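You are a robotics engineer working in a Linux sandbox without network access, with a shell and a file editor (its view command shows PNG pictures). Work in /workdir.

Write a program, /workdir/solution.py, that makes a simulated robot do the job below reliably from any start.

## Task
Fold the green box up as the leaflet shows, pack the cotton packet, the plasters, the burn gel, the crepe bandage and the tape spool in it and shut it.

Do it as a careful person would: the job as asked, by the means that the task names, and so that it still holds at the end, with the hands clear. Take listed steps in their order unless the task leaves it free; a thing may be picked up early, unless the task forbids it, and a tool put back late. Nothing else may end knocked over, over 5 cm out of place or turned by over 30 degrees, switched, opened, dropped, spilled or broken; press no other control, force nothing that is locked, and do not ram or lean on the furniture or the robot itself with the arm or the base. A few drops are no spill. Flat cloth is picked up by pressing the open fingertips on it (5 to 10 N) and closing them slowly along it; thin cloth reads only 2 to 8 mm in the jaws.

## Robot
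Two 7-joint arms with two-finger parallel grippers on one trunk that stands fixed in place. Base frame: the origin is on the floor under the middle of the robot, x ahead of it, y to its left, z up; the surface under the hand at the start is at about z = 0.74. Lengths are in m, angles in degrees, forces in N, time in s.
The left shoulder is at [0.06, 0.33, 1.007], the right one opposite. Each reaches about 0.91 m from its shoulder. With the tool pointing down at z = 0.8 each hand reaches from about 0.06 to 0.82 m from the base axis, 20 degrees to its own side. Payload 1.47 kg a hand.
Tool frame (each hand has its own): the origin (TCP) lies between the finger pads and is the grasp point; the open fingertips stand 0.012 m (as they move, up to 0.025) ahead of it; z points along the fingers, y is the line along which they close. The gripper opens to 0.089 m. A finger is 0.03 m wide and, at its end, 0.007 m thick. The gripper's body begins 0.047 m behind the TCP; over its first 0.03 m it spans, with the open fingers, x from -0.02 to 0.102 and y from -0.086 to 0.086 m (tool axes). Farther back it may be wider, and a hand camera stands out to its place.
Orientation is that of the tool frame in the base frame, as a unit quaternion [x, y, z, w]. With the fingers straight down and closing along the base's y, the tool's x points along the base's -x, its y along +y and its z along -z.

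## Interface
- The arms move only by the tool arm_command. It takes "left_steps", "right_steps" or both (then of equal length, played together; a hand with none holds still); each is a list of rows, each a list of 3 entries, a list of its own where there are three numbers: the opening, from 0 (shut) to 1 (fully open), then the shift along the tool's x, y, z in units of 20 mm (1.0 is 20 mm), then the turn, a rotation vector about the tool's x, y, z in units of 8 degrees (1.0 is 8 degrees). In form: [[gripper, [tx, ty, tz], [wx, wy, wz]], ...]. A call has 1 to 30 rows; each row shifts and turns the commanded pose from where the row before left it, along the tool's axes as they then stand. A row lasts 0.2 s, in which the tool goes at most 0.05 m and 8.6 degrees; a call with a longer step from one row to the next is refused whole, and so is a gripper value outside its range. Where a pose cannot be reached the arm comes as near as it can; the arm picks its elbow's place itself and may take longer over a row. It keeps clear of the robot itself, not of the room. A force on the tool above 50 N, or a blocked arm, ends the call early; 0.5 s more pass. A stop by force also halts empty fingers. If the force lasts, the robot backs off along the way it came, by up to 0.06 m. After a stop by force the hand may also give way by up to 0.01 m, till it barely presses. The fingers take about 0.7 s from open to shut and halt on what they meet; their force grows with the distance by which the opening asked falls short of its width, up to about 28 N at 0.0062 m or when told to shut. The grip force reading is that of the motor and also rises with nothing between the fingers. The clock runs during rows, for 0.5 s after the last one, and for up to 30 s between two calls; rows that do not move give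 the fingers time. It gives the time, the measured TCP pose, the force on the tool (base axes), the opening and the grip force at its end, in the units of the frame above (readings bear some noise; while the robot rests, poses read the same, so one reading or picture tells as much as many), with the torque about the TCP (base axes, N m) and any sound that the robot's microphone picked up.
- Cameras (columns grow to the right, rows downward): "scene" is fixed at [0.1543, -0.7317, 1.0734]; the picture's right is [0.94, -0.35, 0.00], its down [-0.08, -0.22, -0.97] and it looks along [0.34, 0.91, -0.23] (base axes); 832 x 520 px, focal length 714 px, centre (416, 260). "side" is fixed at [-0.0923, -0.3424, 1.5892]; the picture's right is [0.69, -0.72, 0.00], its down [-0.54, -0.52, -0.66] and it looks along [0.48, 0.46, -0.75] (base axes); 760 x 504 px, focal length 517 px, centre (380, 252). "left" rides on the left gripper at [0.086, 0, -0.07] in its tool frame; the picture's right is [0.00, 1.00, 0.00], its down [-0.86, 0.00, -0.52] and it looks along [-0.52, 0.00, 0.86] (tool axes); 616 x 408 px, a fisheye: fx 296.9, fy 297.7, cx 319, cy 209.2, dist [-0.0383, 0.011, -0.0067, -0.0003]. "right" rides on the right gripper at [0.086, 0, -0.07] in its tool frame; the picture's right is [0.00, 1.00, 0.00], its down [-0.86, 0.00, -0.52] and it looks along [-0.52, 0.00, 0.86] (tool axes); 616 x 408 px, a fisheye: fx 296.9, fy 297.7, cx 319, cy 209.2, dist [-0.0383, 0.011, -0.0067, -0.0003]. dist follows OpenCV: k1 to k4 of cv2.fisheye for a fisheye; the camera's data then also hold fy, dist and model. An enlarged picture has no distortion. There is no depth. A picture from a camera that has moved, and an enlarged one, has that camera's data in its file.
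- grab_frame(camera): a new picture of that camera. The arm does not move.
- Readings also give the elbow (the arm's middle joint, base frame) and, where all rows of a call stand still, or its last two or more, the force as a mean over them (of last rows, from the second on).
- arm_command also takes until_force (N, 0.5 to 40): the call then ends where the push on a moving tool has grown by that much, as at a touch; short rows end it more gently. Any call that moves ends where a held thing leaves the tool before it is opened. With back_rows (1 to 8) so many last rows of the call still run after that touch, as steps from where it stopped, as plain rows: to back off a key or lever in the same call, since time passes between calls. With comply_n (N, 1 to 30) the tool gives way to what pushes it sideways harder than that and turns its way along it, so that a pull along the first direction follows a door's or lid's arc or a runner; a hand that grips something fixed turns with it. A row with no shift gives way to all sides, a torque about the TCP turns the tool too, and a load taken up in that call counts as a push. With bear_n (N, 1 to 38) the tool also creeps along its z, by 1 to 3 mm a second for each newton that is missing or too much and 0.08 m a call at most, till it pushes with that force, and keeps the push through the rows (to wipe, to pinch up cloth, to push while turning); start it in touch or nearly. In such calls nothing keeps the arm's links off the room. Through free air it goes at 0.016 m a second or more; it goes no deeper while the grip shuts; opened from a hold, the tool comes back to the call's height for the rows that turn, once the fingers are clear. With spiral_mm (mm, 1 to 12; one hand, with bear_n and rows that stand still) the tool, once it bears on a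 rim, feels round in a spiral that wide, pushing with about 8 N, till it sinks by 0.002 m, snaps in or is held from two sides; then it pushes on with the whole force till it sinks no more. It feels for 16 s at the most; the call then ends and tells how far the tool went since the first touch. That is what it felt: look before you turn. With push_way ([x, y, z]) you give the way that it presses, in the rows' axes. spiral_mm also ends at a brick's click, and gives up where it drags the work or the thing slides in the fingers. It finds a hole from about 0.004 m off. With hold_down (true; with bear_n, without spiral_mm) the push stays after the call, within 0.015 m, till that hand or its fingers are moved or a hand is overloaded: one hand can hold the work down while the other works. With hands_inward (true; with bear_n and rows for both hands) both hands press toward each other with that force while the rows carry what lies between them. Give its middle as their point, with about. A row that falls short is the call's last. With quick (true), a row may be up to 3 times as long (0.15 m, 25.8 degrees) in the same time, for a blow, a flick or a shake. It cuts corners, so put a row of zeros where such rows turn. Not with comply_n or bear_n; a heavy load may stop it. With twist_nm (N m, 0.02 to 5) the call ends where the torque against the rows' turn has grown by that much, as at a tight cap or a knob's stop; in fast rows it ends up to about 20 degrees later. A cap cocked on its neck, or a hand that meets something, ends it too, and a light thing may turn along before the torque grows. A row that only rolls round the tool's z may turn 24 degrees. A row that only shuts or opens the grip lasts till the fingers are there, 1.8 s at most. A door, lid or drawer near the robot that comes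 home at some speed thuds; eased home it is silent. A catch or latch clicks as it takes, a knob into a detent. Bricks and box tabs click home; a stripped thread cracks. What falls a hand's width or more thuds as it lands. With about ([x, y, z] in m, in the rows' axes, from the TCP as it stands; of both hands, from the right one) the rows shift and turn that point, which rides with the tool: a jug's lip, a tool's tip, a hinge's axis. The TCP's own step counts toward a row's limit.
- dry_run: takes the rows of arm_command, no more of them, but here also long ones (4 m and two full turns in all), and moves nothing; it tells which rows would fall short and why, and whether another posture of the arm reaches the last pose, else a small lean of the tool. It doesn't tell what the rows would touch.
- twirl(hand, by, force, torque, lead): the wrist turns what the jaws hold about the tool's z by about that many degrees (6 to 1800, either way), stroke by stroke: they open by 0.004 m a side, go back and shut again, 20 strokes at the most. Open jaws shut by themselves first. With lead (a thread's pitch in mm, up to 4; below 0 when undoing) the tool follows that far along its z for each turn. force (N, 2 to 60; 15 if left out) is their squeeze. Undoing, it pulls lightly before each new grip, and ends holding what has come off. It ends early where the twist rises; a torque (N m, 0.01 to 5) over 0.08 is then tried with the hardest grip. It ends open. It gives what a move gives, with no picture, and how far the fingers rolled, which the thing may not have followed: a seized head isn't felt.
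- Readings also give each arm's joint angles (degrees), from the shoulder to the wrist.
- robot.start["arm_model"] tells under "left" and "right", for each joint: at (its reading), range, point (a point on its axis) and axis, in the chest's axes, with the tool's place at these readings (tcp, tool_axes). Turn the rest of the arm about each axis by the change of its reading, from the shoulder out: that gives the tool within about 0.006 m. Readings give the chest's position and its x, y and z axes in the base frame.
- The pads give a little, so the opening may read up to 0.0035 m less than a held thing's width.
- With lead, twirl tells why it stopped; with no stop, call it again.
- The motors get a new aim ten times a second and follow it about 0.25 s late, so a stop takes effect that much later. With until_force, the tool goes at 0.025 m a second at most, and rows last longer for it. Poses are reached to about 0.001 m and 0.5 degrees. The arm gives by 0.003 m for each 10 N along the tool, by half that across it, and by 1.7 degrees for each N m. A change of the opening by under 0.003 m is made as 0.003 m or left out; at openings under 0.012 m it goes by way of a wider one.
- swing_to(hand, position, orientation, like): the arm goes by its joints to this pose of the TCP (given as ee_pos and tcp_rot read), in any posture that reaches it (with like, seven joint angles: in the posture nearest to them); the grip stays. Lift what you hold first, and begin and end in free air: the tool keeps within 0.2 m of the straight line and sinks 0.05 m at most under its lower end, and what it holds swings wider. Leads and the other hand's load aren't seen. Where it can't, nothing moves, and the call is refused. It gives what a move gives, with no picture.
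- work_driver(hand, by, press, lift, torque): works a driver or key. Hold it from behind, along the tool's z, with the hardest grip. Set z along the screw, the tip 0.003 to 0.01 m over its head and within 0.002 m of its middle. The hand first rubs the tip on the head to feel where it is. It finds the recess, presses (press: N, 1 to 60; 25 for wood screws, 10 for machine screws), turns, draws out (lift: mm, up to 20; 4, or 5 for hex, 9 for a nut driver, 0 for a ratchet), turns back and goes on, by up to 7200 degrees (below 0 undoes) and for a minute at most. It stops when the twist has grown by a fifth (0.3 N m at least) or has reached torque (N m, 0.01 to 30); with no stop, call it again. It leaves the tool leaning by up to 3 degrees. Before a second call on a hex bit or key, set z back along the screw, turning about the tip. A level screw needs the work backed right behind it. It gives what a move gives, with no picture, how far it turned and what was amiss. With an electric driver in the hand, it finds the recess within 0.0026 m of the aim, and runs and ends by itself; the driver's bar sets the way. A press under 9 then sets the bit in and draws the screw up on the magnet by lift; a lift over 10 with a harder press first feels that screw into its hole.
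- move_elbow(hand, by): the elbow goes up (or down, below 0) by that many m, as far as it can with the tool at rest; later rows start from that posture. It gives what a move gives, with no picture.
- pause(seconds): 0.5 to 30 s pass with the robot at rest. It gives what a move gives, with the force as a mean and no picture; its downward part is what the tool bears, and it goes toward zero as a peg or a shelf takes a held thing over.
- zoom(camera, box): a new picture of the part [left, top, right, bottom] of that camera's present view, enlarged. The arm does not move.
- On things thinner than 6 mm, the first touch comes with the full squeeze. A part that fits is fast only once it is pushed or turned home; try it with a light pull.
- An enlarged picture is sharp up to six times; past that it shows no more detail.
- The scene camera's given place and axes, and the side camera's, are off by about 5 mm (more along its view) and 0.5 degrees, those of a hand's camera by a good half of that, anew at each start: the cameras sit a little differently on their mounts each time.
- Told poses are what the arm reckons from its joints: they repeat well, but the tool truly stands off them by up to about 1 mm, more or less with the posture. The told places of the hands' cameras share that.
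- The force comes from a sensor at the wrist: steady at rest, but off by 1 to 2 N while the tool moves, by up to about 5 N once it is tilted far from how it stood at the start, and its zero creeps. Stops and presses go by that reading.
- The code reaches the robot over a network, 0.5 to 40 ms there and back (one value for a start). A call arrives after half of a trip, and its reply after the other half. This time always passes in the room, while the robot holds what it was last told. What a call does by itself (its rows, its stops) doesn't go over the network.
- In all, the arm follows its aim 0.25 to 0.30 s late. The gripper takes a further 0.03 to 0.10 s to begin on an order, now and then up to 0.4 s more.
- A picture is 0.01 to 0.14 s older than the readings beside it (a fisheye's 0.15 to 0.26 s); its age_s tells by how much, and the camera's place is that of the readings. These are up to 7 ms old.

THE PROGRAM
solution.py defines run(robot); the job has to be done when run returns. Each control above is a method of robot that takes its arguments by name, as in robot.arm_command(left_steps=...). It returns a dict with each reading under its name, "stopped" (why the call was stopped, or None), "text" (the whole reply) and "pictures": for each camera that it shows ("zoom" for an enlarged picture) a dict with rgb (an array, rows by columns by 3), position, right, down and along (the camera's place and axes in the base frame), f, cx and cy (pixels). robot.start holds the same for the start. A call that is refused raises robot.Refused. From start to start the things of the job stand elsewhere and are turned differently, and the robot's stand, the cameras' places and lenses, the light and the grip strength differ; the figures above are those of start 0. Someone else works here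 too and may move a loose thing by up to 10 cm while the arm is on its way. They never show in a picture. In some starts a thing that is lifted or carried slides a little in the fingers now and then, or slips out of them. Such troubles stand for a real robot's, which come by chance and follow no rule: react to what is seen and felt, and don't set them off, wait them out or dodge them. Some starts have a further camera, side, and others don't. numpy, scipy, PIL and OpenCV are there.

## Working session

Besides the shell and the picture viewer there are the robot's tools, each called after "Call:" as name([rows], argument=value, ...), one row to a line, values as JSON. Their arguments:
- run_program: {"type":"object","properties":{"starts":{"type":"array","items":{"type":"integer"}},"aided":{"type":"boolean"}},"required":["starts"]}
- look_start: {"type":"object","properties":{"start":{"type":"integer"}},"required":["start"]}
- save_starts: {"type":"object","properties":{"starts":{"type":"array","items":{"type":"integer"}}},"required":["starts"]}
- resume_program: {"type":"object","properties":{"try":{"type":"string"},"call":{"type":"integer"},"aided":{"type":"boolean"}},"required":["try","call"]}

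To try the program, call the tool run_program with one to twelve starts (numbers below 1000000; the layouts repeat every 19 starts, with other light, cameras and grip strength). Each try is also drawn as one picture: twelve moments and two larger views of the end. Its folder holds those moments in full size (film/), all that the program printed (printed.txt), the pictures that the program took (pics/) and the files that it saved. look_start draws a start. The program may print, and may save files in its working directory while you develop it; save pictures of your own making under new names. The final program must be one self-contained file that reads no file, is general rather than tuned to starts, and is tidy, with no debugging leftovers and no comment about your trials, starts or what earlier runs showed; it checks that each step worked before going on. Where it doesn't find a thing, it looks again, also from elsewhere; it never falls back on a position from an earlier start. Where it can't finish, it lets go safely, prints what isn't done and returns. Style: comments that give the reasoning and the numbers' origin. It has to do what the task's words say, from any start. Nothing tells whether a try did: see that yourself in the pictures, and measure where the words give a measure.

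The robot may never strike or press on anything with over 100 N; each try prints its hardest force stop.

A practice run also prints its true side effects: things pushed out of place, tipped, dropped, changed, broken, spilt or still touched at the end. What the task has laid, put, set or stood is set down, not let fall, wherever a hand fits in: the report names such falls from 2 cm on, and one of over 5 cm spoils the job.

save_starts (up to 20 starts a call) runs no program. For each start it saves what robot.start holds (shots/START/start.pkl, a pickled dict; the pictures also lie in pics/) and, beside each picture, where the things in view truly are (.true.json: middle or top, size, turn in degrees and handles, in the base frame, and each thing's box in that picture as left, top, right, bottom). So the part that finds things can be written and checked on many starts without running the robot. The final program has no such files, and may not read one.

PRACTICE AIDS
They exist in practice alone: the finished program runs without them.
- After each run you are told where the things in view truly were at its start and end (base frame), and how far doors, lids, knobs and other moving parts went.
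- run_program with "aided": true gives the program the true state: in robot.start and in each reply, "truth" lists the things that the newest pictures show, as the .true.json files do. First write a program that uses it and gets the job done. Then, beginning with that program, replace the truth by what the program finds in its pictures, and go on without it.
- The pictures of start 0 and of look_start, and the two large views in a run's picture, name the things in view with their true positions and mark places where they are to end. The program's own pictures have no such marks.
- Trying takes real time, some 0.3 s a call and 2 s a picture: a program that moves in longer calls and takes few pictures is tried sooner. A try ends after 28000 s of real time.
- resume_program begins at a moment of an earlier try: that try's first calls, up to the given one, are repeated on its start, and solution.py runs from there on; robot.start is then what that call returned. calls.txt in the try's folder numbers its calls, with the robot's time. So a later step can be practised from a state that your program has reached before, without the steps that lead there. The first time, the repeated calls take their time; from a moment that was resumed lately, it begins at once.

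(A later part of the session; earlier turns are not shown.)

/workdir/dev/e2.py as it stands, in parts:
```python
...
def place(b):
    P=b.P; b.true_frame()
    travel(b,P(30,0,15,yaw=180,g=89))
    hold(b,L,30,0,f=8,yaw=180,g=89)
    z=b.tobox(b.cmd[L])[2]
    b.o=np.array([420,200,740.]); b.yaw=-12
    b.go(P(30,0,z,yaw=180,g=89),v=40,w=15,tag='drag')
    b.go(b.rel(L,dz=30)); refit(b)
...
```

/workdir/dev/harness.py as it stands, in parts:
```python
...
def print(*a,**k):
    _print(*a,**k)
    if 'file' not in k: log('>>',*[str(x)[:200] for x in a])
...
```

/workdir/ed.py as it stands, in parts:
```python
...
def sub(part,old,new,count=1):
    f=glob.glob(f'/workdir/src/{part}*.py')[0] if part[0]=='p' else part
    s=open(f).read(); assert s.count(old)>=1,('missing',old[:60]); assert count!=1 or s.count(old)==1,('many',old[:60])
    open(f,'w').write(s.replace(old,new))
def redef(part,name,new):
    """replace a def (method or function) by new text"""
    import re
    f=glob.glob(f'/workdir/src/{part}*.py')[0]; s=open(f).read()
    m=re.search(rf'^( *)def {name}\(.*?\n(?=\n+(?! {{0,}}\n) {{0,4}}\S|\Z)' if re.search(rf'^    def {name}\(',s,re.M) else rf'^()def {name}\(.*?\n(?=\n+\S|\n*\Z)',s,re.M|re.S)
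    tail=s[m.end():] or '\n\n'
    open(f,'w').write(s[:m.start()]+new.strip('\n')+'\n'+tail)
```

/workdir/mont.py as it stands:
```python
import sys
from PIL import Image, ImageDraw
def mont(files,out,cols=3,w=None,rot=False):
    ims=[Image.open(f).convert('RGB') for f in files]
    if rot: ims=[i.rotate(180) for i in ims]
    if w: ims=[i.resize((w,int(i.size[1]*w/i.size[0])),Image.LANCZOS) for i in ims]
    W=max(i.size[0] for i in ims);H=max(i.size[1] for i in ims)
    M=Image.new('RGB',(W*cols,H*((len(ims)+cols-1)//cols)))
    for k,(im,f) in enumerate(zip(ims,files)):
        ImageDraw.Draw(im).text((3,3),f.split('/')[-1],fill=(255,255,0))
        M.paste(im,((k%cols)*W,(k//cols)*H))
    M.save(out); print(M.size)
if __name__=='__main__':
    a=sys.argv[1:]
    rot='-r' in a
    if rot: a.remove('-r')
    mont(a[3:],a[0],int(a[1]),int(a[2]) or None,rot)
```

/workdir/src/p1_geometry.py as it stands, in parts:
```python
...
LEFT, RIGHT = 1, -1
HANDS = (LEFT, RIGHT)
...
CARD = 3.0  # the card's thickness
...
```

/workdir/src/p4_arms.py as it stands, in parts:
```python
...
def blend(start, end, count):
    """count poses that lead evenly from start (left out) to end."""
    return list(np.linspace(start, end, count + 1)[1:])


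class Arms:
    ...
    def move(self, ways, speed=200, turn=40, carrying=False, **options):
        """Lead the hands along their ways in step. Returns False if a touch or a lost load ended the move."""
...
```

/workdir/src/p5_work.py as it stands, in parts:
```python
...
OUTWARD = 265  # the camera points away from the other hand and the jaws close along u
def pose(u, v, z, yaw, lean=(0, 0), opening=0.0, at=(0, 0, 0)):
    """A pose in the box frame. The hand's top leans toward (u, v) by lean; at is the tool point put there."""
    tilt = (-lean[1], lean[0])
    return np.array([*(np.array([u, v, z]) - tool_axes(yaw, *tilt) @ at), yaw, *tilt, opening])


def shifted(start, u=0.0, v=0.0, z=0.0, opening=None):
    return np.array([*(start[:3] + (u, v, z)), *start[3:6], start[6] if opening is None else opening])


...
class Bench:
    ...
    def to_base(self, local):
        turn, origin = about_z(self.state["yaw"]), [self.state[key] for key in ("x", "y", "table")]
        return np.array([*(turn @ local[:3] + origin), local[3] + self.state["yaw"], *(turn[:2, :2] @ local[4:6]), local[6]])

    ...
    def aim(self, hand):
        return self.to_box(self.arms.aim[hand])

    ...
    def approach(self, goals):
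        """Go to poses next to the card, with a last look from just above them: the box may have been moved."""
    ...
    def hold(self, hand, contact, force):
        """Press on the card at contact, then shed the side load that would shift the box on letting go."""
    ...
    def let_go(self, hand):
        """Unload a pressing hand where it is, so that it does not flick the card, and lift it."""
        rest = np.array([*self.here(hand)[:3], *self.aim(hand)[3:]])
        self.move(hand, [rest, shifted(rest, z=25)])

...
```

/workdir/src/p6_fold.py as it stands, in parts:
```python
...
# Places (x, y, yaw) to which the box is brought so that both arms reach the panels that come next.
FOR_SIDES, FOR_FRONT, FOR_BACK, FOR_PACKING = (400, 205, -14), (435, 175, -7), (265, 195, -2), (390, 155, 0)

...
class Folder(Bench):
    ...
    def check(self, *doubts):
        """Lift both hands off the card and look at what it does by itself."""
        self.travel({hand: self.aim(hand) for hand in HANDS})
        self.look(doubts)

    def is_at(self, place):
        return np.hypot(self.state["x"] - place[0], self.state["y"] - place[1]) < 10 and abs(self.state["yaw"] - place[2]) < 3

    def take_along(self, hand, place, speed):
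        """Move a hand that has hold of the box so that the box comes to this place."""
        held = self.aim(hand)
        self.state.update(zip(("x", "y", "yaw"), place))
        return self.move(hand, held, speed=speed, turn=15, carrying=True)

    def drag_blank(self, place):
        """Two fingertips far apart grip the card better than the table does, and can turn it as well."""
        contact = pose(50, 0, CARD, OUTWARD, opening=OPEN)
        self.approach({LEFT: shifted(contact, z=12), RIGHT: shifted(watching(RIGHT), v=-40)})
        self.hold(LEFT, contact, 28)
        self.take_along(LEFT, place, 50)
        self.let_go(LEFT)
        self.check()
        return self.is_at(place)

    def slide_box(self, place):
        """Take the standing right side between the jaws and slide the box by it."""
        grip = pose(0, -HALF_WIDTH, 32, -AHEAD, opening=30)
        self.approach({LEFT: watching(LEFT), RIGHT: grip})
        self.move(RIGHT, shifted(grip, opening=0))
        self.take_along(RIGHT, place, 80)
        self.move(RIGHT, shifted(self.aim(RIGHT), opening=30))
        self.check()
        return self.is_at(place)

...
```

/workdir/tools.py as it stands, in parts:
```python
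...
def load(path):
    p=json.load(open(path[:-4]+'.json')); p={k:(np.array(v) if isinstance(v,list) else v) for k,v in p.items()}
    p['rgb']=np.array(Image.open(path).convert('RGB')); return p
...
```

```bash
cd /workdir && cat src/p7*.py dev/harness.py b.py last.sh ed.py
```

```text
# ---------------------------------------------------------------------------------------------------------------
# Packing and shutting

FOUND = 0.55  # a good in plain view scores 0.7 or more, anything else 0.4 at most
GRIP_DEPTH = 12.0  # how far the tips reach down a good's flanks: deeper, the knuckles would meet the walls


def lid_point(slope, distance, above=CARD / 2):
    """(u, z) of a point of the lid, that far from its crease, when the lid points at slope (180 is shut).

    Pushed from behind, lid and back wall rise nearly as one till the wall stands.
    """
    wall = min(slope, np.interp(slope, [41, 105], [41, 90]))
    return np.array([HALF_DEPTH, CARD / 2]) + WALL * heading(wall) + distance * heading(slope) + above * heading(slope - 90)


class Packer(Folder):
    def right_view(self):
        self.arms.pause(0.5)
        return self.arms.view(RIGHT)

    def search_good(self, name):
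        """Look for a good from several places, beginning over the right half of the table."""
        for x, y, z, yaw in ((450, -110, 200, -180), (400, -120, 200, -100), (400, 60, 220, -180), (420, -260, 220, -180)):
            self.arms.travel({RIGHT: np.array([x, y, self.state["table"] + z, yaw, 0, 0, OPEN])}, self.state["table"] + 110)
            score, *place = find_good(self.right_view(), self.state, GOODS[name], BOARD, (420, y), 260)
            if score > FOUND:
                return place
        raise Mishap("it is nowhere to be seen")

    def pick(self, name):
        """Take a good across its width. Returns the height of the tips over its foot."""
        good, table = GOODS[name], self.state["table"]
        x, y, turn = self.search_good(name)
        for _ in range(4):
            yaw = -120 if good.length == good.width else (turn + 210) % 180 - 210
            self.arms.travel({RIGHT: np.array([x, y, table + 100, yaw, 0, 0, OPEN])}, table + 100)
            view = self.right_view()
            self.arms.settle([RIGHT])
            score, x, y, turn = find_good(view, self.state, good, BOARD, (x, y), 130)
            if score < FOUND:
                raise Mishap("it is no longer where it was")
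            if np.hypot(*(self.arms.aim[RIGHT][:2] - (x, y))) < 10:
                break
        yaw = yaw if good.length == good.width else yaw + (turn - yaw + 90) % 180 - 90

        def over(z, opening):
            return np.array([x, y, table + z, yaw, 0, 0, opening])

        # Feel for what it stands on. A touch well above the board is a finger on the good itself.
        wide = good.width + 26
        self.arms.move({RIGHT: [over(70, wide), over(BOARD + good.height + 8, wide)]}, speed=100)
        self.arms.move({RIGHT: over(-3, wide)}, speed=25, until_force=3)
        floor = self.arms.measured(RIGHT)[2] - table
        if floor > BOARD + 6:
            raise Mishap("a finger came down on something")
        tips = floor + good.height - GRIP_DEPTH
        self.arms.move({RIGHT: [over(tips, good.width + extra) for extra in (26, 16, 8, 2, -good.give, -good.give, -good.give)]})
        return good.height - GRIP_DEPTH

    def pack(self, name):
        good = GOODS[name]
        reach, grip = self.pick(name), good.width - good.give
        over_wall = WALL + CARD + 10 + reach
        lifted = shifted(self.aim(RIGHT), z=over_wall - self.aim(RIGHT)[2])
        above = pose(*good.slot, over_wall, -AHEAD, opening=grip)
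        if not self.move(RIGHT, [lifted, pose(-10, -140, over_wall, -AHEAD, opening=grip), above], speed=150, carrying=True):
            raise Mishap("it slipped out of the fingers")
        held = find_good(self.right_view(), self.state, good, over_wall - reach, self.arms.aim[RIGHT][:2], 30)
        print("held", name, np.round(held, 2), np.round(self.arms.measured(RIGHT)[:2], 1))
        self.move(RIGHT, pose(*good.slot, CARD + reach + 30, -AHEAD, opening=grip), speed=100, carrying=True)
        self.move(RIGHT, pose(*good.slot, CARD + reach - 4, -AHEAD, opening=grip), speed=20, carrying=True, until_force=3)
        self.move(RIGHT, shifted(self.aim(RIGHT), opening=good.width + 4))
        self.move(RIGHT, shifted(self.aim(RIGHT), z=70), speed=100)
        self.move(RIGHT, pose(0, 0, 130, -AHEAD, opening=OPEN))
        score, x, y, turn = find_good(self.right_view(), self.state, good, CARD, (self.state["x"], self.state["y"]), 90)
        print("placed", name, np.round([score, *self.to_box(np.array([x, y, 0, turn, 0, 0, 0]))[[0, 1, 3]]], 2))
        return score > FOUND

    def shut(self):
        """Swing the lid over, pinch its flap inward till it clears the inner wall, and press the lid down."""
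        def on_lid(slope, lean, opening, inset, back=0):
            if slope - lean < 90:  # the lid still overhangs, so its far crease bears on the pad
                u, z = lid_point(slope, LID)
                return pose(u + back, 5, z + 1, 270, (-lean, 0), opening, (0, opening / 2, -inset))
            u, z = lid_point(slope, LID - inset)
            return far_pad(u + back, z + 1, lean, opening, v=5)

        def pinching(slope, flap):
            """One tip on the lid, 40 mm from the flap's crease, the other 29 mm down the flap."""
            tip = lid_point(slope, LID, 0) + 29 * heading(slope + flap) + CARD / 2 * heading(slope + flap - 90)
            across = lid_point(slope, LID - 40) - tip
            return on_lid(slope, np.degrees(np.arctan2(across[1], across[0])), np.linalg.norm(across), 40, 3)

        corner = pose(-85, -82, WALL + CARD, -AHEAD, (-12, -42))  # on the front wall's end, clear of lid and left hand
        start = self.state["back wall"] + self.state["lid"]
        self.approach({LEFT: on_lid(start, -25, 55, 26, 12), RIGHT: shifted(corner, z=24)})
        self.hold(RIGHT, corner, 26)
        self.move(LEFT, [on_lid(slope, np.interp(slope, [60, 110], [-25, -6]), np.interp(slope, [45, 70], [55, 80]), 26)
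                         for slope in np.linspace(start, 150, 15)], speed=80)
        self.move(LEFT, on_lid(150, -8, 80, 40, 3), speed=30)
        # The flap's edge passes behind the wall from 99 degrees on; the pinch loses about 7 degrees by slip.
        self.move(LEFT, [pinching(*w) for w in ((150, 50), (150, 75), (150, 92), (150, 109), (158, 109), (165, 109))], speed=30, turn=20)
        self.move(LEFT, [on_lid(167, 20, 62, 40), on_lid(172, 0, 80, 40, -1), on_lid(180.5, 0, 80, 40, -3)], speed=50)
        self.arms.pause(5)
        self.let_go(LEFT)
        self.let_go(RIGHT)
        self.expect({"back wall": 88, "lid": 92, "flap": 88})
        self.check([{"lid": a, "flap": 60} for a in range(40, 86, 5)])
        return self.state["back wall"] + self.state["lid"] > 177

    def work(self):
        self.find_blank()
        self.fold()
        self.travel({LEFT: pose(0, 240, 170, OUTWARD, opening=OPEN)})
        for name in GOODS:
            self.insist(f"packing the {name}", self.pack, name)
        self.insist("shutting the lid", self.shut)
        self.travel({hand: watching(hand) for hand in HANDS})


def run(robot):
    packer = Packer(robot)
    try:
        packer.work()
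        print("The box is folded, packed and shut.")
    except (GiveUp, Mishap, robot.Refused) as reason:
        print(f"Stopped: {reason}.")


# ======================= development harness =======================
import json, time
LOG=open('log.txt','w'); MOVES=open('moves.txt','w'); STEPS=open('steps.txt','w'); LOOKS=open('looks.txt','w')
RESUME=None; STOP_AFTER=None; TRIES=None; SNAP=(); ERR=None
def fmt(*a): return ' '.join(str(np.round(x,1).tolist()) if isinstance(x,(np.ndarray,float,np.floating)) else str(x) for x in a).replace(', ',',').replace('-0.0,','0,').replace('.0,',',').replace('.0]',']')
def log(*a): print(fmt(*a),file=LOG,flush=True); print(fmt(*a),file=MOVES,flush=True)
_print=print
def print(*a,**k):
    _print(*a,**k)
    if 'file' not in k: log('>>',*[str(x)[:200] for x in a])
AB=lambda n:''.join(w[0] for w in n.split()).upper() if ' ' in n else n.upper()
TN=lambda n:'green box '+n.replace('wing','lid wing').replace('flap','lid flap')
def plain(x):
    if isinstance(x,dict): return {k:plain(v) for k,v in x.items()}
    if isinstance(x,(list,tuple)): return type(x)(plain(v) for v in x)
    return x.tolist() if hasattr(x,'tolist') else x
class Spy:
    def __init__(s,r): s.r=r; s.start=r.start; s.Refused=r.Refused; s.n=0; s.T={}; s.seen={}; s.job=None; s.note(r.start); s.low={}; s.moved={}
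    def note(s,r):
        for t in r.get('truth',[]):
            o=s.T.get(t['name'])
            if o and 'centre' in t and 'centre' in o and (t['name'] in GOODS or t['name'] in ('green box','goods board')):
                d=np.subtract(t['centre'],o['centre'])*1000
                if np.abs(d).max()>12: _print(fmt('   moved',t['name'],d,t.get('tilt')),file=MOVES,flush=True)
            s.T[t['name']]=t; s.seen[t['name']]=s.n
    def __getattr__(s,name):
        def call(**k):
            r=getattr(s.r,name)(**k); s.n+=1; s.note(r); j=s.job
            if name in('arm_command','swing_to') and j:
                old=j.arms.reading; j.arms.reading=r; out=[]
                for h in HANDS:
                    q=np.array(r[SIDE[h]+'_joint angles']); m=np.minimum(q-[-175,-116,-175,-3,-175,-95,-175],np.array([175,118,175,181,175,178,175])-q)
                    a=j.arms.aim[h]; j.arms.aim[h]=np.r_[a[:6],k[SIDE[h]+'_steps'][-1][0]*OPEN if SIDE[h]+'_steps' in k else a[6]]
                    if SIDE[h]+'_steps' in k or k.get('hand')==SIDE[h]: out+=[SIDE[h][0].upper(),j.here(h)[:3],'F',j.force(h),f"g{j.arms.width(h):.1f}/{r[SIDE[h]+'_grasp_force']}",'J',q.round().astype(int).tolist()]
                    elif np.abs(j.force(h)).max()>3: out+=['other',j.force(h)]
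                    j.arms.aim[h]=a
                    if (m<[12,12,12,2,12,12,12]).any() and s.low.get(h)!=j.k: s.low[h]=j.k; log('JOINT',s.n,SIDE[h],q.round())
                j.arms.reading=old
                _print(fmt(f'#{s.n}',r['clock'],*out,(r['stopped'] or '')[11:70]),file=MOVES,flush=True)
            if r.get('heard'): log('   heard',s.n,r['heard'])
            return r
        return call
_view=Arms.view
def view(s,hand):
    v=_view(s,hand); v.n=s.robot.n; v.poses={h:s.measured(h) for h in HANDS}; j=s.robot.job
    _print(repr(plain(dict(n=v.n,hand=hand,k=j.k,poses=v.poses,state=j.state,creases=j.creases,eye=v.eye,truth={n:{**t,'age':v.n-s.robot.seen[n]} for n,t in s.robot.T.items()}))),file=LOOKS,flush=True)
    return v
Arms.view=view
_fit=fit; AGREE=[0]
def fit(*a,**k):
    r=_fit(*a,**k); AGREE[0]=r[1]; return r
class Done(Exception): pass
class Dev(Packer):
    k=0
    def report(s,tag):
        r=s.arms.robot; T=r.T; st=s.state; out=[]; fr=panel_frames(st)
        if 'green box' in T and 'centre' in T['green box']:
            E=[fr['floor'][1]-np.array(T['green box']['centre'])*1000] if r.n-r.seen['green box']<4 else []
            for n in ('back wall','front wall','left side','right side')[:1 if st['tipped'] else 4]:
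                if r.n-r.seen.get(TN(n),-9)<4 and 'pivot' in T[TN(n)]: E.append(fr[n][0][:,:2]@PANELS[n][1]+fr[n][1]-np.array(T[TN(n)]['pivot'])*1000)
            if E: out+=['err',np.r_[np.mean(E,0)[:2],st['yaw']-T['green box']['yaw']-90]]
        for n in PANELS:
            t=T.get(TN(n),{}).get('now') if r.n-r.seen.get(TN(n),-9)<4 else None
            if abs(st[n]-s.la.get(n,0))>4 or (t is not None and abs(t-st[n])>4): out.append(f"{AB(n)}={st[n]:.0f}"+(f"({t:.0f})" if t is not None else '')); s.la[n]=st[n]
        log(' ',tag,r.n,np.array([st['x'],st['y'],st['yaw']]).round(),f'q{AGREE[0]:.2f}',*out)
    def look(s,*a,**k):
        try: super().look(*a,**k)
        finally: s.report('look')
        if ERR is not None:
            for key,e in zip(('x','y','yaw'),ERR): s.state[key]+=e
    def find_blank(s):
        if RESUME: return
        super().find_blank(); s.report('blank'); log('  mounts',np.array([s.state[k] for k in MOUNTS]))
    def travel(s,g):
        if not RESUME or s.k>=RESUME['k']: super().travel(g)
    def snap(s,name,cams=('scene','side'),rad=220):
        r=s.arms.robot; ims=[]
        for c in cams:
            try: p=r.start['pictures'].get(c) or r.grab_frame(camera=c)['pictures'][c]
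            except r.Refused: continue
            d=s.to_base(pose(30,0,40,0))[:3]/1000-p['position']; z=d@p['along']
            x,y=p['cx']+p['f']*(d@p['right'])/z,p['cy']+p['f']*(d@p['down'])/z; q=p['f']*rad/1000/z; H,W=p['rgb'].shape[:2]
            i=r.zoom(camera=c,box=[int(b) for b in (max(x-q,0),max(y-q*.7,0),min(x+q,W),min(y+q*.7,H))])['pictures']['zoom']['rgb']
            ims.append(cv2.resize(i,(int(i.shape[1]*400/i.shape[0]),400),interpolation=cv2.INTER_AREA))
        cv2.imwrite(f's{r.n:03d}_{name}.jpg',((np.hstack(ims)[...,::-1]/255.)**0.65*255).astype(np.uint8))
    def insist(s,what,step,*a,**k):
        s.k+=1
        if RESUME and s.k<RESUME['k']: return
        if STOP_AFTER and s.k>STOP_AFTER: raise Done
        extra={n:v for n,v in vars(s).items() if n not in('arms','views','la','k')}
        _print(repr(plain(dict(k=s.k,what=what,n=s.arms.robot.n,aim=s.arms.aim,zero=s.arms.zero,extra=extra))),file=STEPS,flush=True)
        log(s.k,what,'#%d'%s.arms.robot.n,'t%.0f'%s.arms.reading['clock'])
        if TRIES: k['tries']=TRIES
        try: super().insist(what,step,*a,**k)
        except GiveUp: s.snap('fail'); raise
        if s.k in SNAP: s.snap(str(s.k))
_run=run; _Packer=Packer
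def run(robot):
    global Packer
    spy=Spy(robot)
    def make(r):
        j=Dev(r); j.la={}; spy.job=j
        if RESUME:
            vars(j).update(RESUME['extra']); spy.n=RESUME['n']
            j.arms.aim={h:np.array(v) for h,v in RESUME['aim'].items()}; j.arms.zero={h:np.array(v) for h,v in RESUME['zero'].items()}
        return j
    Packer=make; t0=time.time()
    try: _run(spy)
    except Done: pass
    log('end',spy.n,'real %.0f'%(time.time()-t0))
"""b.py [run step] [NAME=value ...]: build solution.py with the harness; 'b.py final' builds it without"""
import sys,glob,py_compile
s=''.join(open(f).read() for f in sorted(glob.glob('/workdir/src/p*.py')))
a=[x for x in sys.argv[1:] if '=' not in x]
if a!=['final']:
    s+=open('/workdir/dev/harness.py').read()
    if a:
        d=sorted(glob.glob(f'/workdir/runs/{a[0]}*'))[0]
        r=[x for x in map(eval,open(d+'/steps.txt')) if x['k']==int(a[1])][0]
        s+=f'RESUME={r!r}\n'; print(d,r['what'],'call',r['n'])
    for x in sys.argv[1:]:
        if '=' in x: s+=(open(x[5:]).read() if x.startswith('file=') else x)+'\n'
open('/workdir/solution.py','w').write(s); py_compile.compile('/workdir/solution.py',doraise=True)
#!/bin/bash
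d=$(ls -d /workdir/runs/* | tail -1); echo $d; cat $d/log.txt;  ls $d/s*.jpg >/dev/null 2>&1 && python3 /workdir/mont.py /tmp/a.png ${1:-1} ${2:-1200} $d/s*.jpg
"""usage in python: from ed import sub; sub('p6',old,new)"""
import glob
def sub(part,old,new,count=1):
    f=glob.glob(f'/workdir/src/{part}*.py')[0] if part[0]=='p' else part
    s=open(f).read(); assert s.count(old)>=1,('missing',old[:60]); assert count!=1 or s.count(old)==1,('many',old[:60])
    open(f,'w').write(s.replace(old,new))
def redef(part,name,new):
    """replace a def (method or function) by new text"""
    import re
    f=glob.glob(f'/workdir/src/{part}*.py')[0]; s=open(f).read()
    m=re.search(rf'^( *)def {name}\(.*?\n(?=\n+(?! {{0,}}\n) {{0,4}}\S|\Z)' if re.search(rf'^    def {name}\(',s,re.M) else rf'^()def {name}\(.*?\n(?=\n+\S|\n*\Z)',s,re.M|re.S)
    tail=s[m.end():] or '\n\n'
    open(f,'w').write(s[:m.start()]+new.strip('\n')+'\n'+tail)
```

```bash
cd /workdir && cat src/p2*.py src/p3*.py; cat runs/070*/log.txt; cat runs/070*/moves.txt | cut -c1-170
```

```text
# ---------------------------------------------------------------------------------------------------------------
# Seeing the box: its model is fitted to the outline of the green in the hand cameras' pictures.

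# How far a hand camera may sit off its told place (along its axes) and be turned (about them), as told.
MOUNT_SPREAD = (3.0, 3.0, 4.0, 0.4, 0.4, 0.4)
MOUNTS = {(hand, k): spread for hand in HANDS for k, spread in enumerate(MOUNT_SPREAD)}


def sample(image, pixels):
    """The image at a grid of pixel positions; zero outside it."""
    return cv2.remap(image, np.clip(pixels, -9, 9999).astype(np.float32), None, cv2.INTER_LINEAR)


class View:
    """A hand camera's picture, with what is green in it and what the hands hide."""

    def __init__(self, hand, picture, hand_poses):
        self.hand = hand
        self.eye = np.asarray(picture["position"]) * 1000
        self.axes = np.array([picture["right"], picture["down"], picture["along"]])
        self.centre = np.array([picture["cx"], picture["cy"]]) - 0.5
        self.focal = np.array([picture["f"], picture["fy"]])
        self.distortion = picture["dist"]
        self.clear = 1 - self.hidden(picture["rgb"].shape[:2], hand_poses).astype(np.float32)

        # Most pale pixels show the grey table, which gives the colour cast and the exposure: it becomes 1, 1, 1.
        rgb = cv2.GaussianBlur(picture["rgb"].astype(np.float32), (0, 0), 0.8)
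        pale = rgb[(rgb.min(2) > 0.7 * rgb.max(2)) & (rgb.min(2) > 50)]
        self.rgb = rgb / (np.median(pale, axis=0) if len(pale) else np.float32(128))

        # The card has about 0.4 of its green in red and 0.65 in blue, in light and shade alike.
        red, green, blue = self.rgb.transpose(2, 0, 1)
        self.excess = np.maximum(np.minimum(green - red, 2 * (green - blue)), 0)
        self.green = self.excess / (green + 0.06)
        card, other = self.green > 0.2, (self.green < 0.1) & (green > 0.25)
        self.vote = (card.astype(np.float32) - other) * self.clear

    def bent(self, angle):
        """The fisheye's radius, in focal lengths, for a ray that far off its axis (radians)."""
        return angle * np.polyval([*self.distortion[::-1], 1], np.minimum(angle, 1.4) ** 2)

    def hidden(self, shape, hand_poses, step=4, margin=3):
        """The pixels whose rays meet a hand, with a margin for the camera's unknown mounting error."""
        flat = (np.mgrid[step / 2:shape[0]:step, step / 2:shape[1]:step][::-1].transpose(1, 2, 0) - self.centre) / self.focal
        radius = np.linalg.norm(flat, axis=2, keepdims=True) + 1e-9
        angles = np.linspace(0, 1.6, 80)
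        angle = np.interp(radius, self.bent(angles), angles)
        rays = np.dstack([flat / radius * np.sin(angle), np.cos(angle)]) @ self.axes
        hit = np.zeros(rays.shape[:2], bool)
        for hand, pose in hand_poses.items():
            axes, blocks = tool_axes(*pose[3:6]), hand_blocks(pose[6])
            eye, along = (self.eye - pose[:3]) @ axes, rays @ axes + 1e-9
            for low, high in blocks[:CAMERA_BLOCK] if hand == self.hand else blocks:
                a, b = (low - margin - eye) / along, (high + margin - eye) / along
                hit |= np.maximum(a, b).min(2) > np.maximum(np.minimum(a, b).max(2), 0)
        return cv2.resize(hit.astype(np.float32), shape[::-1]) > 0

    def project(self, points, state):
        mount = np.array([state[self.hand, k] for k in range(6)])
        local = ((points - self.eye) @ self.axes.T - mount[:3]) @ rotation(mount[3:])
        radius = np.linalg.norm(local[..., :2], axis=-1, keepdims=True) + 1e-9
        return self.centre + self.focal * local[..., :2] / radius * self.bent(np.arctan2(radius, local[..., 2:]))

    def outlines(self, state):
        """The panels' outlines in the picture, one after another in one array."""
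        return self.project(np.vstack(list(faces(state, self.eye).values())), state)

    def cover(self, outlines):
        """The pixels that the box covers; the seams between its faces are closed."""
        mask = np.zeros(self.clear.shape, np.uint8)
        for outline in np.split(outlines, PANEL_ENDS[:-1]):
            cv2.fillPoly(mask, [np.round(outline * 8).astype(np.int32)], 1, shift=3)
        return cv2.morphologyEx(mask, cv2.MORPH_CLOSE, np.ones((5, 5), np.uint8)).astype(np.float32)


PANEL_ENDS = np.cumsum([len(outline) for outline in OUTLINES.values()])
NEXT_POINT = np.concatenate([np.roll(part, -1) for part in np.split(np.arange(PANEL_ENDS[-1]), PANEL_ENDS[:-1])])


def edge_middles(outlines):
    return (outlines + outlines[NEXT_POINT]) / 2


def match_edges(view, state, reach):
    """Look up to reach pixels across the model's silhouette for the place where the green ends.

    Returns the pieces of outline that are in plain view, their normals, the places found, and which were found.
    """
    outlines = view.outlines(state)
    cover, middles, along = view.cover(outlines), edge_middles(outlines), outlines[NEXT_POINT] - outlines
    normals = along[:, ::-1] * (1, -1) / (np.linalg.norm(along, axis=1, keepdims=True) + 1e-9)

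    def across(image, offsets):
        return sample(image, middles[:, None] + normals[:, None] * np.asarray(offsets, float)[:, None])

    behind, ahead = across(cover, [-2, 2]).T
    normals *= np.sign(behind - ahead)[:, None]
    in_view = (np.abs(behind - ahead) > 0.7) & (across(view.clear, [-5, 0, 5]).min(1) > 0.99)
    in_view &= across(view.rgb[..., 1].copy(), [4])[:, 0] > 0.12  # black is outside the lens's circle

    offsets = np.arange(-reach, reach + 0.1, 0.25)
    fall = across(view.excess, offsets - 1) - across(view.excess, offsets + 1)
    fall *= (across(view.green, offsets - 2) > 0.2) & (across(view.green, offsets + 3) < 0.15)
    fall *= across(view.clear, offsets + 2) * np.exp(-(offsets / reach) ** 2 / 2)
    near_peak = np.abs(offsets - offsets[fall.argmax(1), None]) < 2
    weight = np.maximum(fall - 0.7 * fall.max(1, keepdims=True), 0) * near_peak
    places = middles + normals * (weight @ offsets / (weight.sum(1) + 1e-9))[:, None]
    return np.flatnonzero(in_view), normals[in_view], places[in_view], fall.max(1)[in_view] > 0.01


def fit(views, state, spreads, reaches=(16, 12, 8, 6, 5, 5)):
    """Adjust the entries named in spreads (each with its expected error) till the outlines agree.

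    Gauss-Newton with Cauchy weights, so that a panel that stands otherwise than thought does not drag the rest.
    Returns the new state and the share of the visible silhouette that lies within two pixels of a green edge.
    """
    keys, scale = list(spreads), np.array(list(spreads.values()))
    start, change = np.array([state[key] for key in keys], float), np.zeros(len(spreads))

    def changed(by):
        return {**state, **dict(zip(keys, start + by * scale))}

    def misses(by):
        return np.concatenate([((edge_middles(view.outlines(changed(by)))[pieces] - places) * normals).sum(1)
                               for view, (pieces, normals, places, _) in zip(views, matches)])

    for reach in reaches:
        matches = [match_edges(view, changed(change), reach) for view in views]
        found = np.concatenate([match[3] for match in matches])
        if found.sum() < 30:
            return state, 0.0
        miss = misses(change)
        slopes = np.array([(misses(change + 0.001 * unit) - miss) / 0.001 for unit in np.eye(len(keys))])
        step = np.zeros(len(keys))
        for _ in range(5):
            weighted = slopes * found / (1 + ((miss + step @ slopes) / (reach / 6)) ** 2)
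            step = -np.linalg.solve(weighted @ slopes.T + np.eye(len(keys)), weighted @ miss + change)
        change = change + step
    return changed(change), float(np.mean(found & (np.abs(misses(change)) < 2)))


def table_grid(xs, ys, z):
    """Points of a level plane, x along the columns and y along the rows."""
    x, y = np.meshgrid(xs, ys)
    return np.dstack([x, y, np.full(x.shape, z)])


def search_place(views, state, turns, cell=4.0):
    """The place and yaw, anywhere in reach, at which the model's silhouette covers most green and least else.

    Picture and silhouette are both laid out on the table's plane, where moving the box only shifts the pattern.
    That is exact for the flat blank and near enough for a standing one, which gains by a second round.
    """
    span = np.arange(-360, 361, cell)
    xs, ys = np.arange(150, 701, cell), np.arange(-300, 501, cell)
    field = table_grid(np.arange(xs[0] + span[0], xs[-1] + span[-1] + 1, cell),
                       np.arange(ys[0] + span[0], ys[-1] + span[-1] + 1, cell), state["table"])
    scores = np.zeros((len(turns), len(ys), len(xs)))
    for view in views:
        pattern = np.zeros((len(span), len(span)), np.float32)
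        for face in faces(state, view.eye).values():
            rays = face - view.eye
            shadow = view.eye[:2] + rays[:, :2] * (state["table"] - view.eye[2]) / np.minimum(rays[:, 2:], -1)
            cv2.fillPoly(pattern, [np.round((shadow - (state["x"], state["y"]) - span[0]) / cell).astype(np.int32)], 1)
        votes = sample(view.vote, view.project(field, state))
        for score, turn in zip(scores, turns):
            turned = cv2.warpAffine(pattern, cv2.getRotationMatrix2D((len(span) // 2,) * 2, -turn, 1), pattern.shape)
            score += cv2.matchTemplate(votes, turned, cv2.TM_CCORR)
    turn, row, column = np.unravel_index(scores.argmax(), scores.shape)
    return {**state, "x": xs[column], "y": ys[row], "yaw": state["yaw"] + turns[turn]}


def search_angles(views, state, candidates):
    """Of several guesses at some creases' angles, the one whose silhouette matches best; ties go to the first."""
    guesses = [{**state, **candidate} for candidate in candidates]
    scores = np.array([sum((view.cover(view.outlines(guess)) * view.vote).sum() for view in views) for guess in guesses])
    scores[0] += 150  # pixels: a thin line along an edge is no evidence
    return guesses[scores.argmax()]


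# ---------------------------------------------------------------------------------------------------------------
# Seeing the goods: the pattern of each one's top is matched in a picture laid out on the plane of that top.

BOARD = 9.0  # the thickness of the board that the goods lie on; each pick checks it by touch

# Colours as (hue, its tolerance, least and most saturation, least brightness against the table's).
BLUE, ORANGE, RED = (223, 25, 0.25, 1, 0.85), (14, 10, 0.43, 1, 0.85), (353, 11, 0.4, 1, 0.72)
TAN, WHITE = (34, 28, 0.1, 0.26, 0.25), (0, 360, -1, 0.22, 1.15)


class Good(NamedTuple):
    length: float
    width: float
    height: float
    colour: tuple
    band: float  # the share of the top's width that has this colour, along one edge or round the rim
    level: float  # the height at which its outline shows: less than its own if its flanks look like its top
    give: float  # how far under its width the jaws are set: more for soft goods, which hold less at first
    slot: tuple  # its place (u, v) in the box


# Three lanes along u, with 11 mm between them for a finger and 20 mm to the side walls for a knuckle and a wing.
# In front, 7 mm stay free for the lid's flap.
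GOODS = {
    "cotton packet": Good(78, 52, 24, BLUE, 0.42, 22, 5, (-20, 46)),
    "plasters": Good(70, 42, 20, ORANGE, 0.35, 20, 3, (-23, -51)),
    "burn gel": Good(94, 28, 22, RED, 0.35, 22, 3, (-9, -5)),
    "crepe bandage": Good(42, 42, 25, TAN, 1.0, 21, 5, (46, 46)),
    "tape spool": Good(48, 48, 18, BLUE, 0.48, 18, 3, (42, -51)),
}


def likeness(hsv, colour):
    """From 0 to 1, how well each pixel has this colour."""
    hue, tolerance, pale, full, dim = colour
    off = np.abs((hsv[..., 0] - hue + 180) % 360 - 180)
    margins = ((tolerance - off) / 6, (hsv[..., 1] - pale) / 0.06, (full - hsv[..., 1]) / 0.06, (hsv[..., 2] - dim) / 0.25)
    return np.clip(np.array(margins) + 0.5, 0, 1).prod(0).astype(np.float32)


def patterns(good, turn, cell):
    """(colour, weights) pairs that reward the colour where the top has it and fine it in a 5 mm seam around."""
    span = np.arange(-(good.length // cell * 0.6 // 1) - 4, good.length // cell * 0.6 // 1 + 5) * cell
    along, across, _ = (table_grid(span, span, 0) @ about_z(turn)).transpose(2, 0, 1)
    if good.length == good.width:
        outside = np.hypot(along, across) - good.width / 2
        band = (outside < 0) & (outside >= -good.band * good.width / 2)
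        parts = [(good.colour, band, 1.0)]
    else:
        outside = np.maximum(np.abs(along) - good.length / 2, np.abs(across) - good.width / 2)
        band = (outside < 0) & (across < (good.band - 0.5) * good.width)
        parts = [(good.colour, band, 0.7), (WHITE, (outside < 0) & ~band, 0.5)]
    result = []
    for colour, region, weight in parts:
        seam = (outside < 5) & ~region
        result.append((colour, (weight * (region / region.sum() - 0.7 * seam / seam.sum())).astype(np.float32)))
    return result


def match_good(view, state, good, floor, centre, reach, cell, turns):
    """The best (score, x, y, turn) for a good that stands at height floor within reach of centre."""
    count = int(reach / cell) + len(patterns(good, 0, cell)[0][1]) // 2
    span = np.arange(-count, count + 1) * cell
    pixels = view.project(table_grid(centre[0] + span, centre[1] + span, state["table"] + floor + good.level), state)
    hsv = cv2.cvtColor(sample(view.rgb, pixels), cv2.COLOR_RGB2HSV)
    maps = {colour: likeness(hsv, colour) * sample(view.clear, pixels) for colour in (good.colour, WHITE)}
    turns = turns[:1] if good.length == good.width else turns
    scores = np.array([sum(cv2.matchTemplate(maps[colour], weights, cv2.TM_CCORR)
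                           for colour, weights in patterns(good, turn, cell)) for turn in turns])
    # The peak can be flat-topped, so take the middle of its top.
    best = np.array(np.unravel_index(scores.argmax(), scores.shape))
    top = np.argwhere(scores > scores.max() - 0.02)
    turn, row, column = top[(np.abs(top - best) <= (3, 6, 6)).all(1)].mean(0)
    return (scores.max(), centre[0] + (column - int(reach / cell)) * cell, centre[1] + (row - int(reach / cell)) * cell,
            np.interp(turn, range(len(turns)), turns))


def find_good(view, state, good, floor, centre, reach):
    """A coarse match over the whole area and all turns, then a fine one round its result."""
    _, x, y, turn = match_good(view, state, good, floor, centre, reach, 2.0, np.arange(-180, 180, 8.0))
    return match_good(view, state, good, floor, (x, y), 8, 0.8, turn + np.arange(-10, 11, 2.0))


  blank 13 [379,145,-1] q0.99 err [-0.1,-0.6,-0.3]
  mounts [0.9,1.1,2.6,0,0.3,0.1,5.1,1.3,-0.1,-0.2,-0.4,-0]
1 bringing the blank into reach #13 t15
  look 17 [379,145,-1] q0.97 err [0,-0.7,-0.2]
  look 30 [395,194,-7] q0.98 err [0.4,-0.5,0.1]
>> Not right yet: bringing the blank into reach.
  look 34 [395,193,-7] q0.99 err [0.4,-0.6,0.1]
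  look 47 [395,194,-7] q0.98 err [0.5,-0.1,-0]
>> Not right yet: bringing the blank into reach.
>> Stopped: bringing the blank into reach failed.
end 49 real 51
#4 5.1 L [39.5,270,220.2] F [0.3,-0.2,-0.3] g88.7/0.2 J [10,-17,-1,133,0,63,9] 
#5 9.2 R [39.9,-9.7,220.2] F [-0.1,0.2,0] g88.7/0.1 J [44,5,-4,110,0,65,40] 
#6 10.2 L [39.8,270,220.2] F [-0.2,0.2,0.3] g88.7/0.1 J [10,-17,-1,133,0,63,9] R [39.8,-10,219.9] F [0.1,-0.1,0.1] g88.7/0.0 J [44,5,-4,110,0,65,40] 
#10 14.2 L [40.7,269.7,190] F [-0.1,0.1,0.5] g88.7/0.0 J [1,-14,8,136,2,59,82] R [40.3,29.3,189.7] F [0.1,-0.2,0] g88.7/0.1 J [49,12,-6,107,1,62,118] 
  blank 13 [379,145,-1] q0.99 err [-0.1,-0.6,-0.3]
  mounts [0.9,1.1,2.6,0,0.3,0.1,5.1,1.3,-0.1,-0.2,-0.4,-0]
1 bringing the blank into reach #13 t15
#14 19.5 L [49.6,-0.3,89.6] F [-0.4,0.2,0.1] g88.7/0.1 J [7,1,19,139,0,41,111] R [79.5,-240.8,169.7] F [0.2,0.1,-0.1] g29.6/0.1 J [38,0,-7,123,0,58,32] 
  look 17 [379,145,-1] q0.97 err [0,-0.7,-0.2]
#18 22.5 L [49.5,0.7,14.4] F [0.1,0,0] g88.7/0.2 J [9,13,17,141,-8,28,116] R [80,-239.8,170.7] F [0,-0.1,-0.1] g29.6/0.1 J [38,0,-7,122,0,58,32] 
#19 23.7 L [51,0.2,2.5] F [-4.7,3.6,18.2] g89.8/1.1 J [9,15,16,140,-9,26,117] 
#20 24.4 L [51,0.2,2.3] F [-4,2.2,27.8] g89.8/1.4 J [9,15,16,140,-9,26,117] 
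#21 25.2 L [50.5,0.2,2.1] F [-2.6,1.1,27.2] g89.8/1.3 J [9,15,16,141,-9,25,117] 
#22 25.9 L [49.8,0.4,2.4] F [-2.4,-0.1,28.4] g89.8/1.2 J [9,14,16,141,-9,25,117] 
   moved green box [16,48,0] 0
#23 27.7 L [48.3,-0.8,-1.2] F [-2.2,-7.7,20.9] g91.5/3.5 J [2,15,17,141,-10,24,98] 
#24 28.7 L [47.2,-0.5,23.4] F [0.3,-0.2,0] g88.7/0.1 J [1,10,18,141,-7,29,96] row 2 (left hand): the held thing left the tool; the comman
#25 29.4 R [125.6,-279.6,169.7] F [0.2,0,0] g29.6/0.1 J [38,0,-7,123,0,58,32] 
#26 30.1 L [48.5,-1.3,23.9] F [0.2,-0.3,0] g88.7/0.1 J [1,11,18,141,-7,29,96] 
#27 31.3 L [47.8,-1.6,90.4] F [0.3,-0.3,-0.2] g88.7/0.1 J [0,0,19,139,0,40,91] R [125.5,-279.5,169.8] F [0,0.1,0] g29.6/0.0 J [38,0,-7,123,0,58,32] 
  look 30 [395,194,-7] q0.98 err [0.4,-0.5,0.1]
>> Not right yet: bringing the blank into reach.
#31 33.8 L [50.5,-0.1,90] F [0.2,-0.5,0.1] g88.7/0.1 J [1,0,20,139,0,40,98] R [79.9,-240,170] F [0.1,0.1,-0.1] g29.6/0.2 J [40,3,-4,119,0,58,43] 
  look 34 [395,193,-7] q0.99 err [0.4,-0.6,0.1]
#35 36.7 L [49.8,-1.2,15.1] F [0,0.3,0.1] g88.7/0.2 J [2,12,18,141,-8,28,104] R [79.8,-240.1,169.9] F [-0.2,0,0.1] g29.6/0.2 J [40,3,-4,119,0,58,42] 
#36 37.9 L [50.9,-1.2,2.3] F [-4.8,1.9,18.4] g89.1/0.9 J [3,14,17,141,-10,26,105] 
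#37 38.6 L [51,-1.2,2.1] F [-4.6,0.2,28.5] g89.8/1.4 J [3,15,17,141,-10,26,105] 
#38 39.4 L [50.2,-0.8,2.4] F [-3.2,1.1,27.7] g89.8/1.1 J [3,14,16,141,-10,25,106] 
#39 40.1 L [49.7,-1,2.5] F [-1,-0.5,25.9] g89.8/1.0 J [3,14,16,142,-10,24,106] 
#40 41.3 L [49,-3.1,0.7] F [-0.5,-6.8,22] g90.8/4.5 J [1,14,18,142,-10,24,99] 
#41 42.2 L [48.6,-3.3,25.6] F [-0.1,0,-0.1] g88.7/0.0 J [0,10,19,141,-7,29,96] row 2 (left hand): the held thing left the tool; the comman
#42 42.9 R [107.3,-240.6,170.1] F [-0.1,-0.1,-0.1] g29.6/0.1 J [40,3,-4,119,0,58,42] 
#43 43.7 L [48.8,-3.5,25.6] F [0,-0.3,-0.3] g88.7/0.0 J [0,10,19,141,-7,29,96] 
#44 44.9 L [48.4,-3.4,91] F [0.2,0,-0.2] g88.7/0.1 J [-1,0,20,139,0,40,91] R [107.3,-240.4,170.1] F [-0.1,-0.1,-0.1] g29.6/0.0 J [40,3,-4,119,0,58,42] 
  look 47 [395,194,-7] q0.98 err [0.5,-0.1,-0]
>> Not right yet: bringing the blank into reach.
>> Stopped: bringing the blank into reach failed.
end 49 real 51
```

View /workdir/start0/pics/000_side.png

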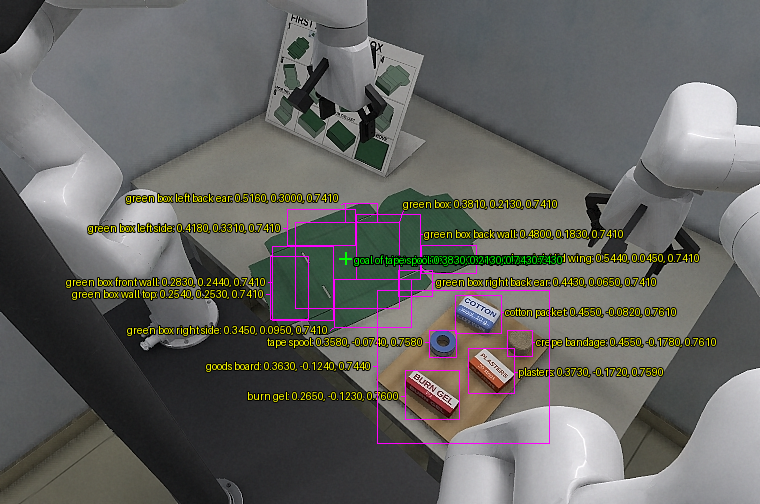

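```bash
cd /workdir && ls runs/070*/ runs/070*/film runs/070*/pics | head -80; python3 - <<'E'
import json
for n in (0,1,2,3):
    t=json.load(open(f'/workdir/shots/{n}/pics/000_side.true.json'))
    t=t if isinstance(t,list) else t.get('things',t)
    print(n,[ (x['name'],x.get('centre') or x.get('top'),x.get('size'),x.get('yaw')) for x in t if 'green box ' not in x['name'] and 'goal' not in x['name']][:12])
E
```

```text
runs/070_start2/:
calls.txt
film
film.png
log.txt
looks.txt
moves.txt
pics
printed.txt
s049_fail.jpg
solution.py
steps.txt

runs/070_start2/film:
00_0s.png
01_5s.png
02_10s.png
03_10s.png
04_15s.png
05_21s.png
06_26s.png
07_31s.png
08_37s.png
09_37s.png
10_42s.png
11_46s.png

runs/070_start2/pics:
000_left.json
000_left.png
000_right.json
000_right.png
000_scene.json
000_scene.png
000_side.json
000_side.png
002_left.json
002_left.png
003_right.json
003_right.png
010_left.json
010_left.png
011_right.json
011_right.png
014_left.json
014_left.png
015_right.json
015_right.png
020_left.json
020_left.png
021_right.json
021_right.png
035_left.json
035_left.png
036_right.json
036_right.png
039_left.json
039_left.png
040_right.json
040_right.png
054_left.json
054_left.png
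055_right.json
055_right.png
056_zoom.json
056_zoom.png
057_zoom.json
057_zoom.png
0 [('green box', [0.381, 0.213, 0.741], [0.193, 0.153, 0.003], -107.0), ('cotton packet', [0.455, -0.082, 0.761], [0.078, 0.052, 0.024], -82.0), ('plasters', [0.373, -0.172, 0.759], [0.07, 0.042, 0.02], -96.0), ('burn gel', [0.265, -0.123, 0.76], [0.094, 0.028, 0.022], -86.0), ('crepe bandage', [0.455, -0.178, 0.761], [0.042, 0.042, 0.025], -90.0), ('tape spool', [0.358, -0.074, 0.758], [0.048, 0.048, 0.018], -90.0), ('goods board', [0.363, -0.124, 0.744], [0.19, 0.28, 0.009], -90.0)]
1 [('green box', [0.397, 0.182, 0.741], [0.193, 0.153, 0.003], -103.0), ('cotton packet', [0.515, -0.05, 0.761], [0.078, 0.052, 0.024], -78.0), ('plasters', [0.439, -0.146, 0.759], [0.07, 0.042, 0.02], -92.0), ('burn gel', [0.328, -0.105, 0.76], [0.094, 0.028, 0.022], -82.0), ('crepe bandage', [0.521, -0.146, 0.761], [0.042, 0.042, 0.025], -86.0), ('tape spool', [0.417, -0.049, 0.758], [0.048, 0.048, 0.018], -86.0), ('goods board', [0.426, -0.098, 0.744], [0.19, 0.28, 0.009], -86.0)]
2 [('green box', [0.379, 0.145, 0.741], [0.193, 0.153, 0.003], -91.0), ('cotton packet', [0.493, -0.08, 0.761], [0.078, 0.052, 0.024], -84.0), ('plasters', [0.408, -0.167, 0.759], [0.07, 0.042, 0.02], -98.0), ('burn gel', [0.302, -0.114, 0.76], [0.094, 0.028, 0.022], -88.0), ('crepe bandage', [0.49, -0.176, 0.761], [0.042, 0.042, 0.025], -92.0), ('tape spool', [0.397, -0.068, 0.758], [0.048, 0.048, 0.018], -92.0), ('goods board', [0.4, -0.118, 0.744], [0.19, 0.28, 0.009], -92.0)]
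3 [('green box', [0.381, 0.203, 0.741], [0.193, 0.153, 0.003], -112.0), ('cotton packet', [0.506, -0.071, 0.761], [0.078, 0.052, 0.024], -82.0), ('plasters', [0.424, -0.162, 0.759], [0.07, 0.042, 0.02], -96.0), ('burn gel', [0.316, -0.115, 0.76], [0.094, 0.028, 0.022], -86.0), ('crepe bandage', [0.506, -0.167, 0.761], [0.042, 0.042, 0.025], -90.0), ('tape spool', [0.409, -0.064, 0.758], [0.048, 0.048, 0.018], -90.0), ('goods board', [0.414, -0.114, 0.744], [0.19, 0.28, 0.009], -90.0)]
```

View /workdir/runs/070_start2/s049_fail.jpg

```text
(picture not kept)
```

```bash
cd /workdir && python3 mont.py /tmp/a.png 2 800 runs/070*/pics/054_left.png runs/070*/pics/055_right.png
```

```text
(1600, 529)
```

View /tmp/a.png

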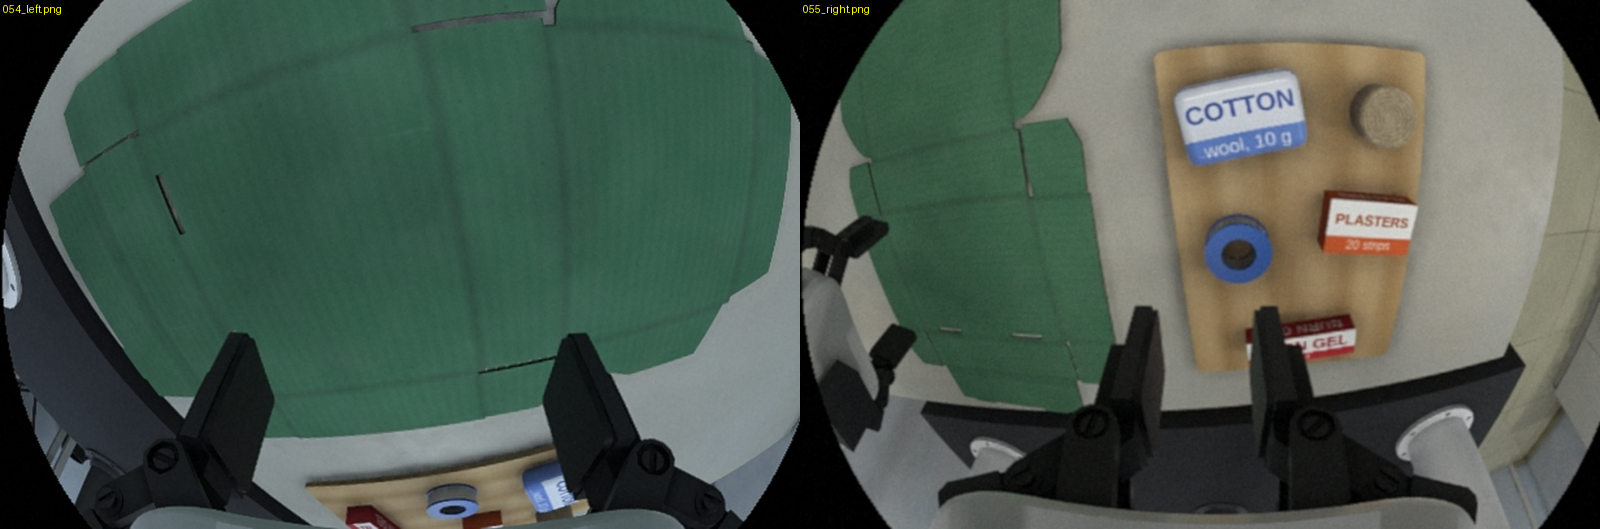

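```bash
cd /workdir && python3 - <<'E'
from ed import *
redef('p6','take_along','''
    def take_along(self, hands, place):
        """Move the hands that have hold of the box so that the box comes to this place."""
        held, ways = {hand: self.aim(hand) for hand in hands}, {hand: [] for hand in hands}
        for between in blend([self.state[key] for key in PLACE], place, 4):
            self.state.update(zip(PLACE, between))
            for hand in hands:
                ways[hand].append(self.to_base(held[hand]))
        self.arms.move(ways, speed=80, turn=15, carrying=True)
''')
redef('p6','drag_blank','''
    def drag_blank(self, place):
        """The fingertips grip the card better than the table does, and two hands far apart can turn it as well."""
        contacts = {LEFT: pose(160, 50, CARD, OUTWARD), RIGHT: pose(-60, -60, CARD, -OUTWARD)}
        self.approach({hand: shifted(contact, z=12) for hand, contact in contacts.items()})
        for hand, contact in contacts.items():
            self.hold(hand, contact, 8)
        self.take_along(HANDS, place)
        for hand in HANDS:
            self.let_go(hand)
        self.check()
        return self.is_at(place)
''')
sub('p6','self.take_along(RIGHT, place, 80)','self.take_along([RIGHT], place)',2)
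sub('p6','''FOR_SIDES, FOR_FRONT, FOR_BACK, FOR_PACKING =''','''PLACE = ("x", "y", "yaw")
FOR_SIDES, FOR_FRONT, FOR_BACK, FOR_PACKING =''')
E
python3 b.py TRIES=2
```

```text
(no output)
```

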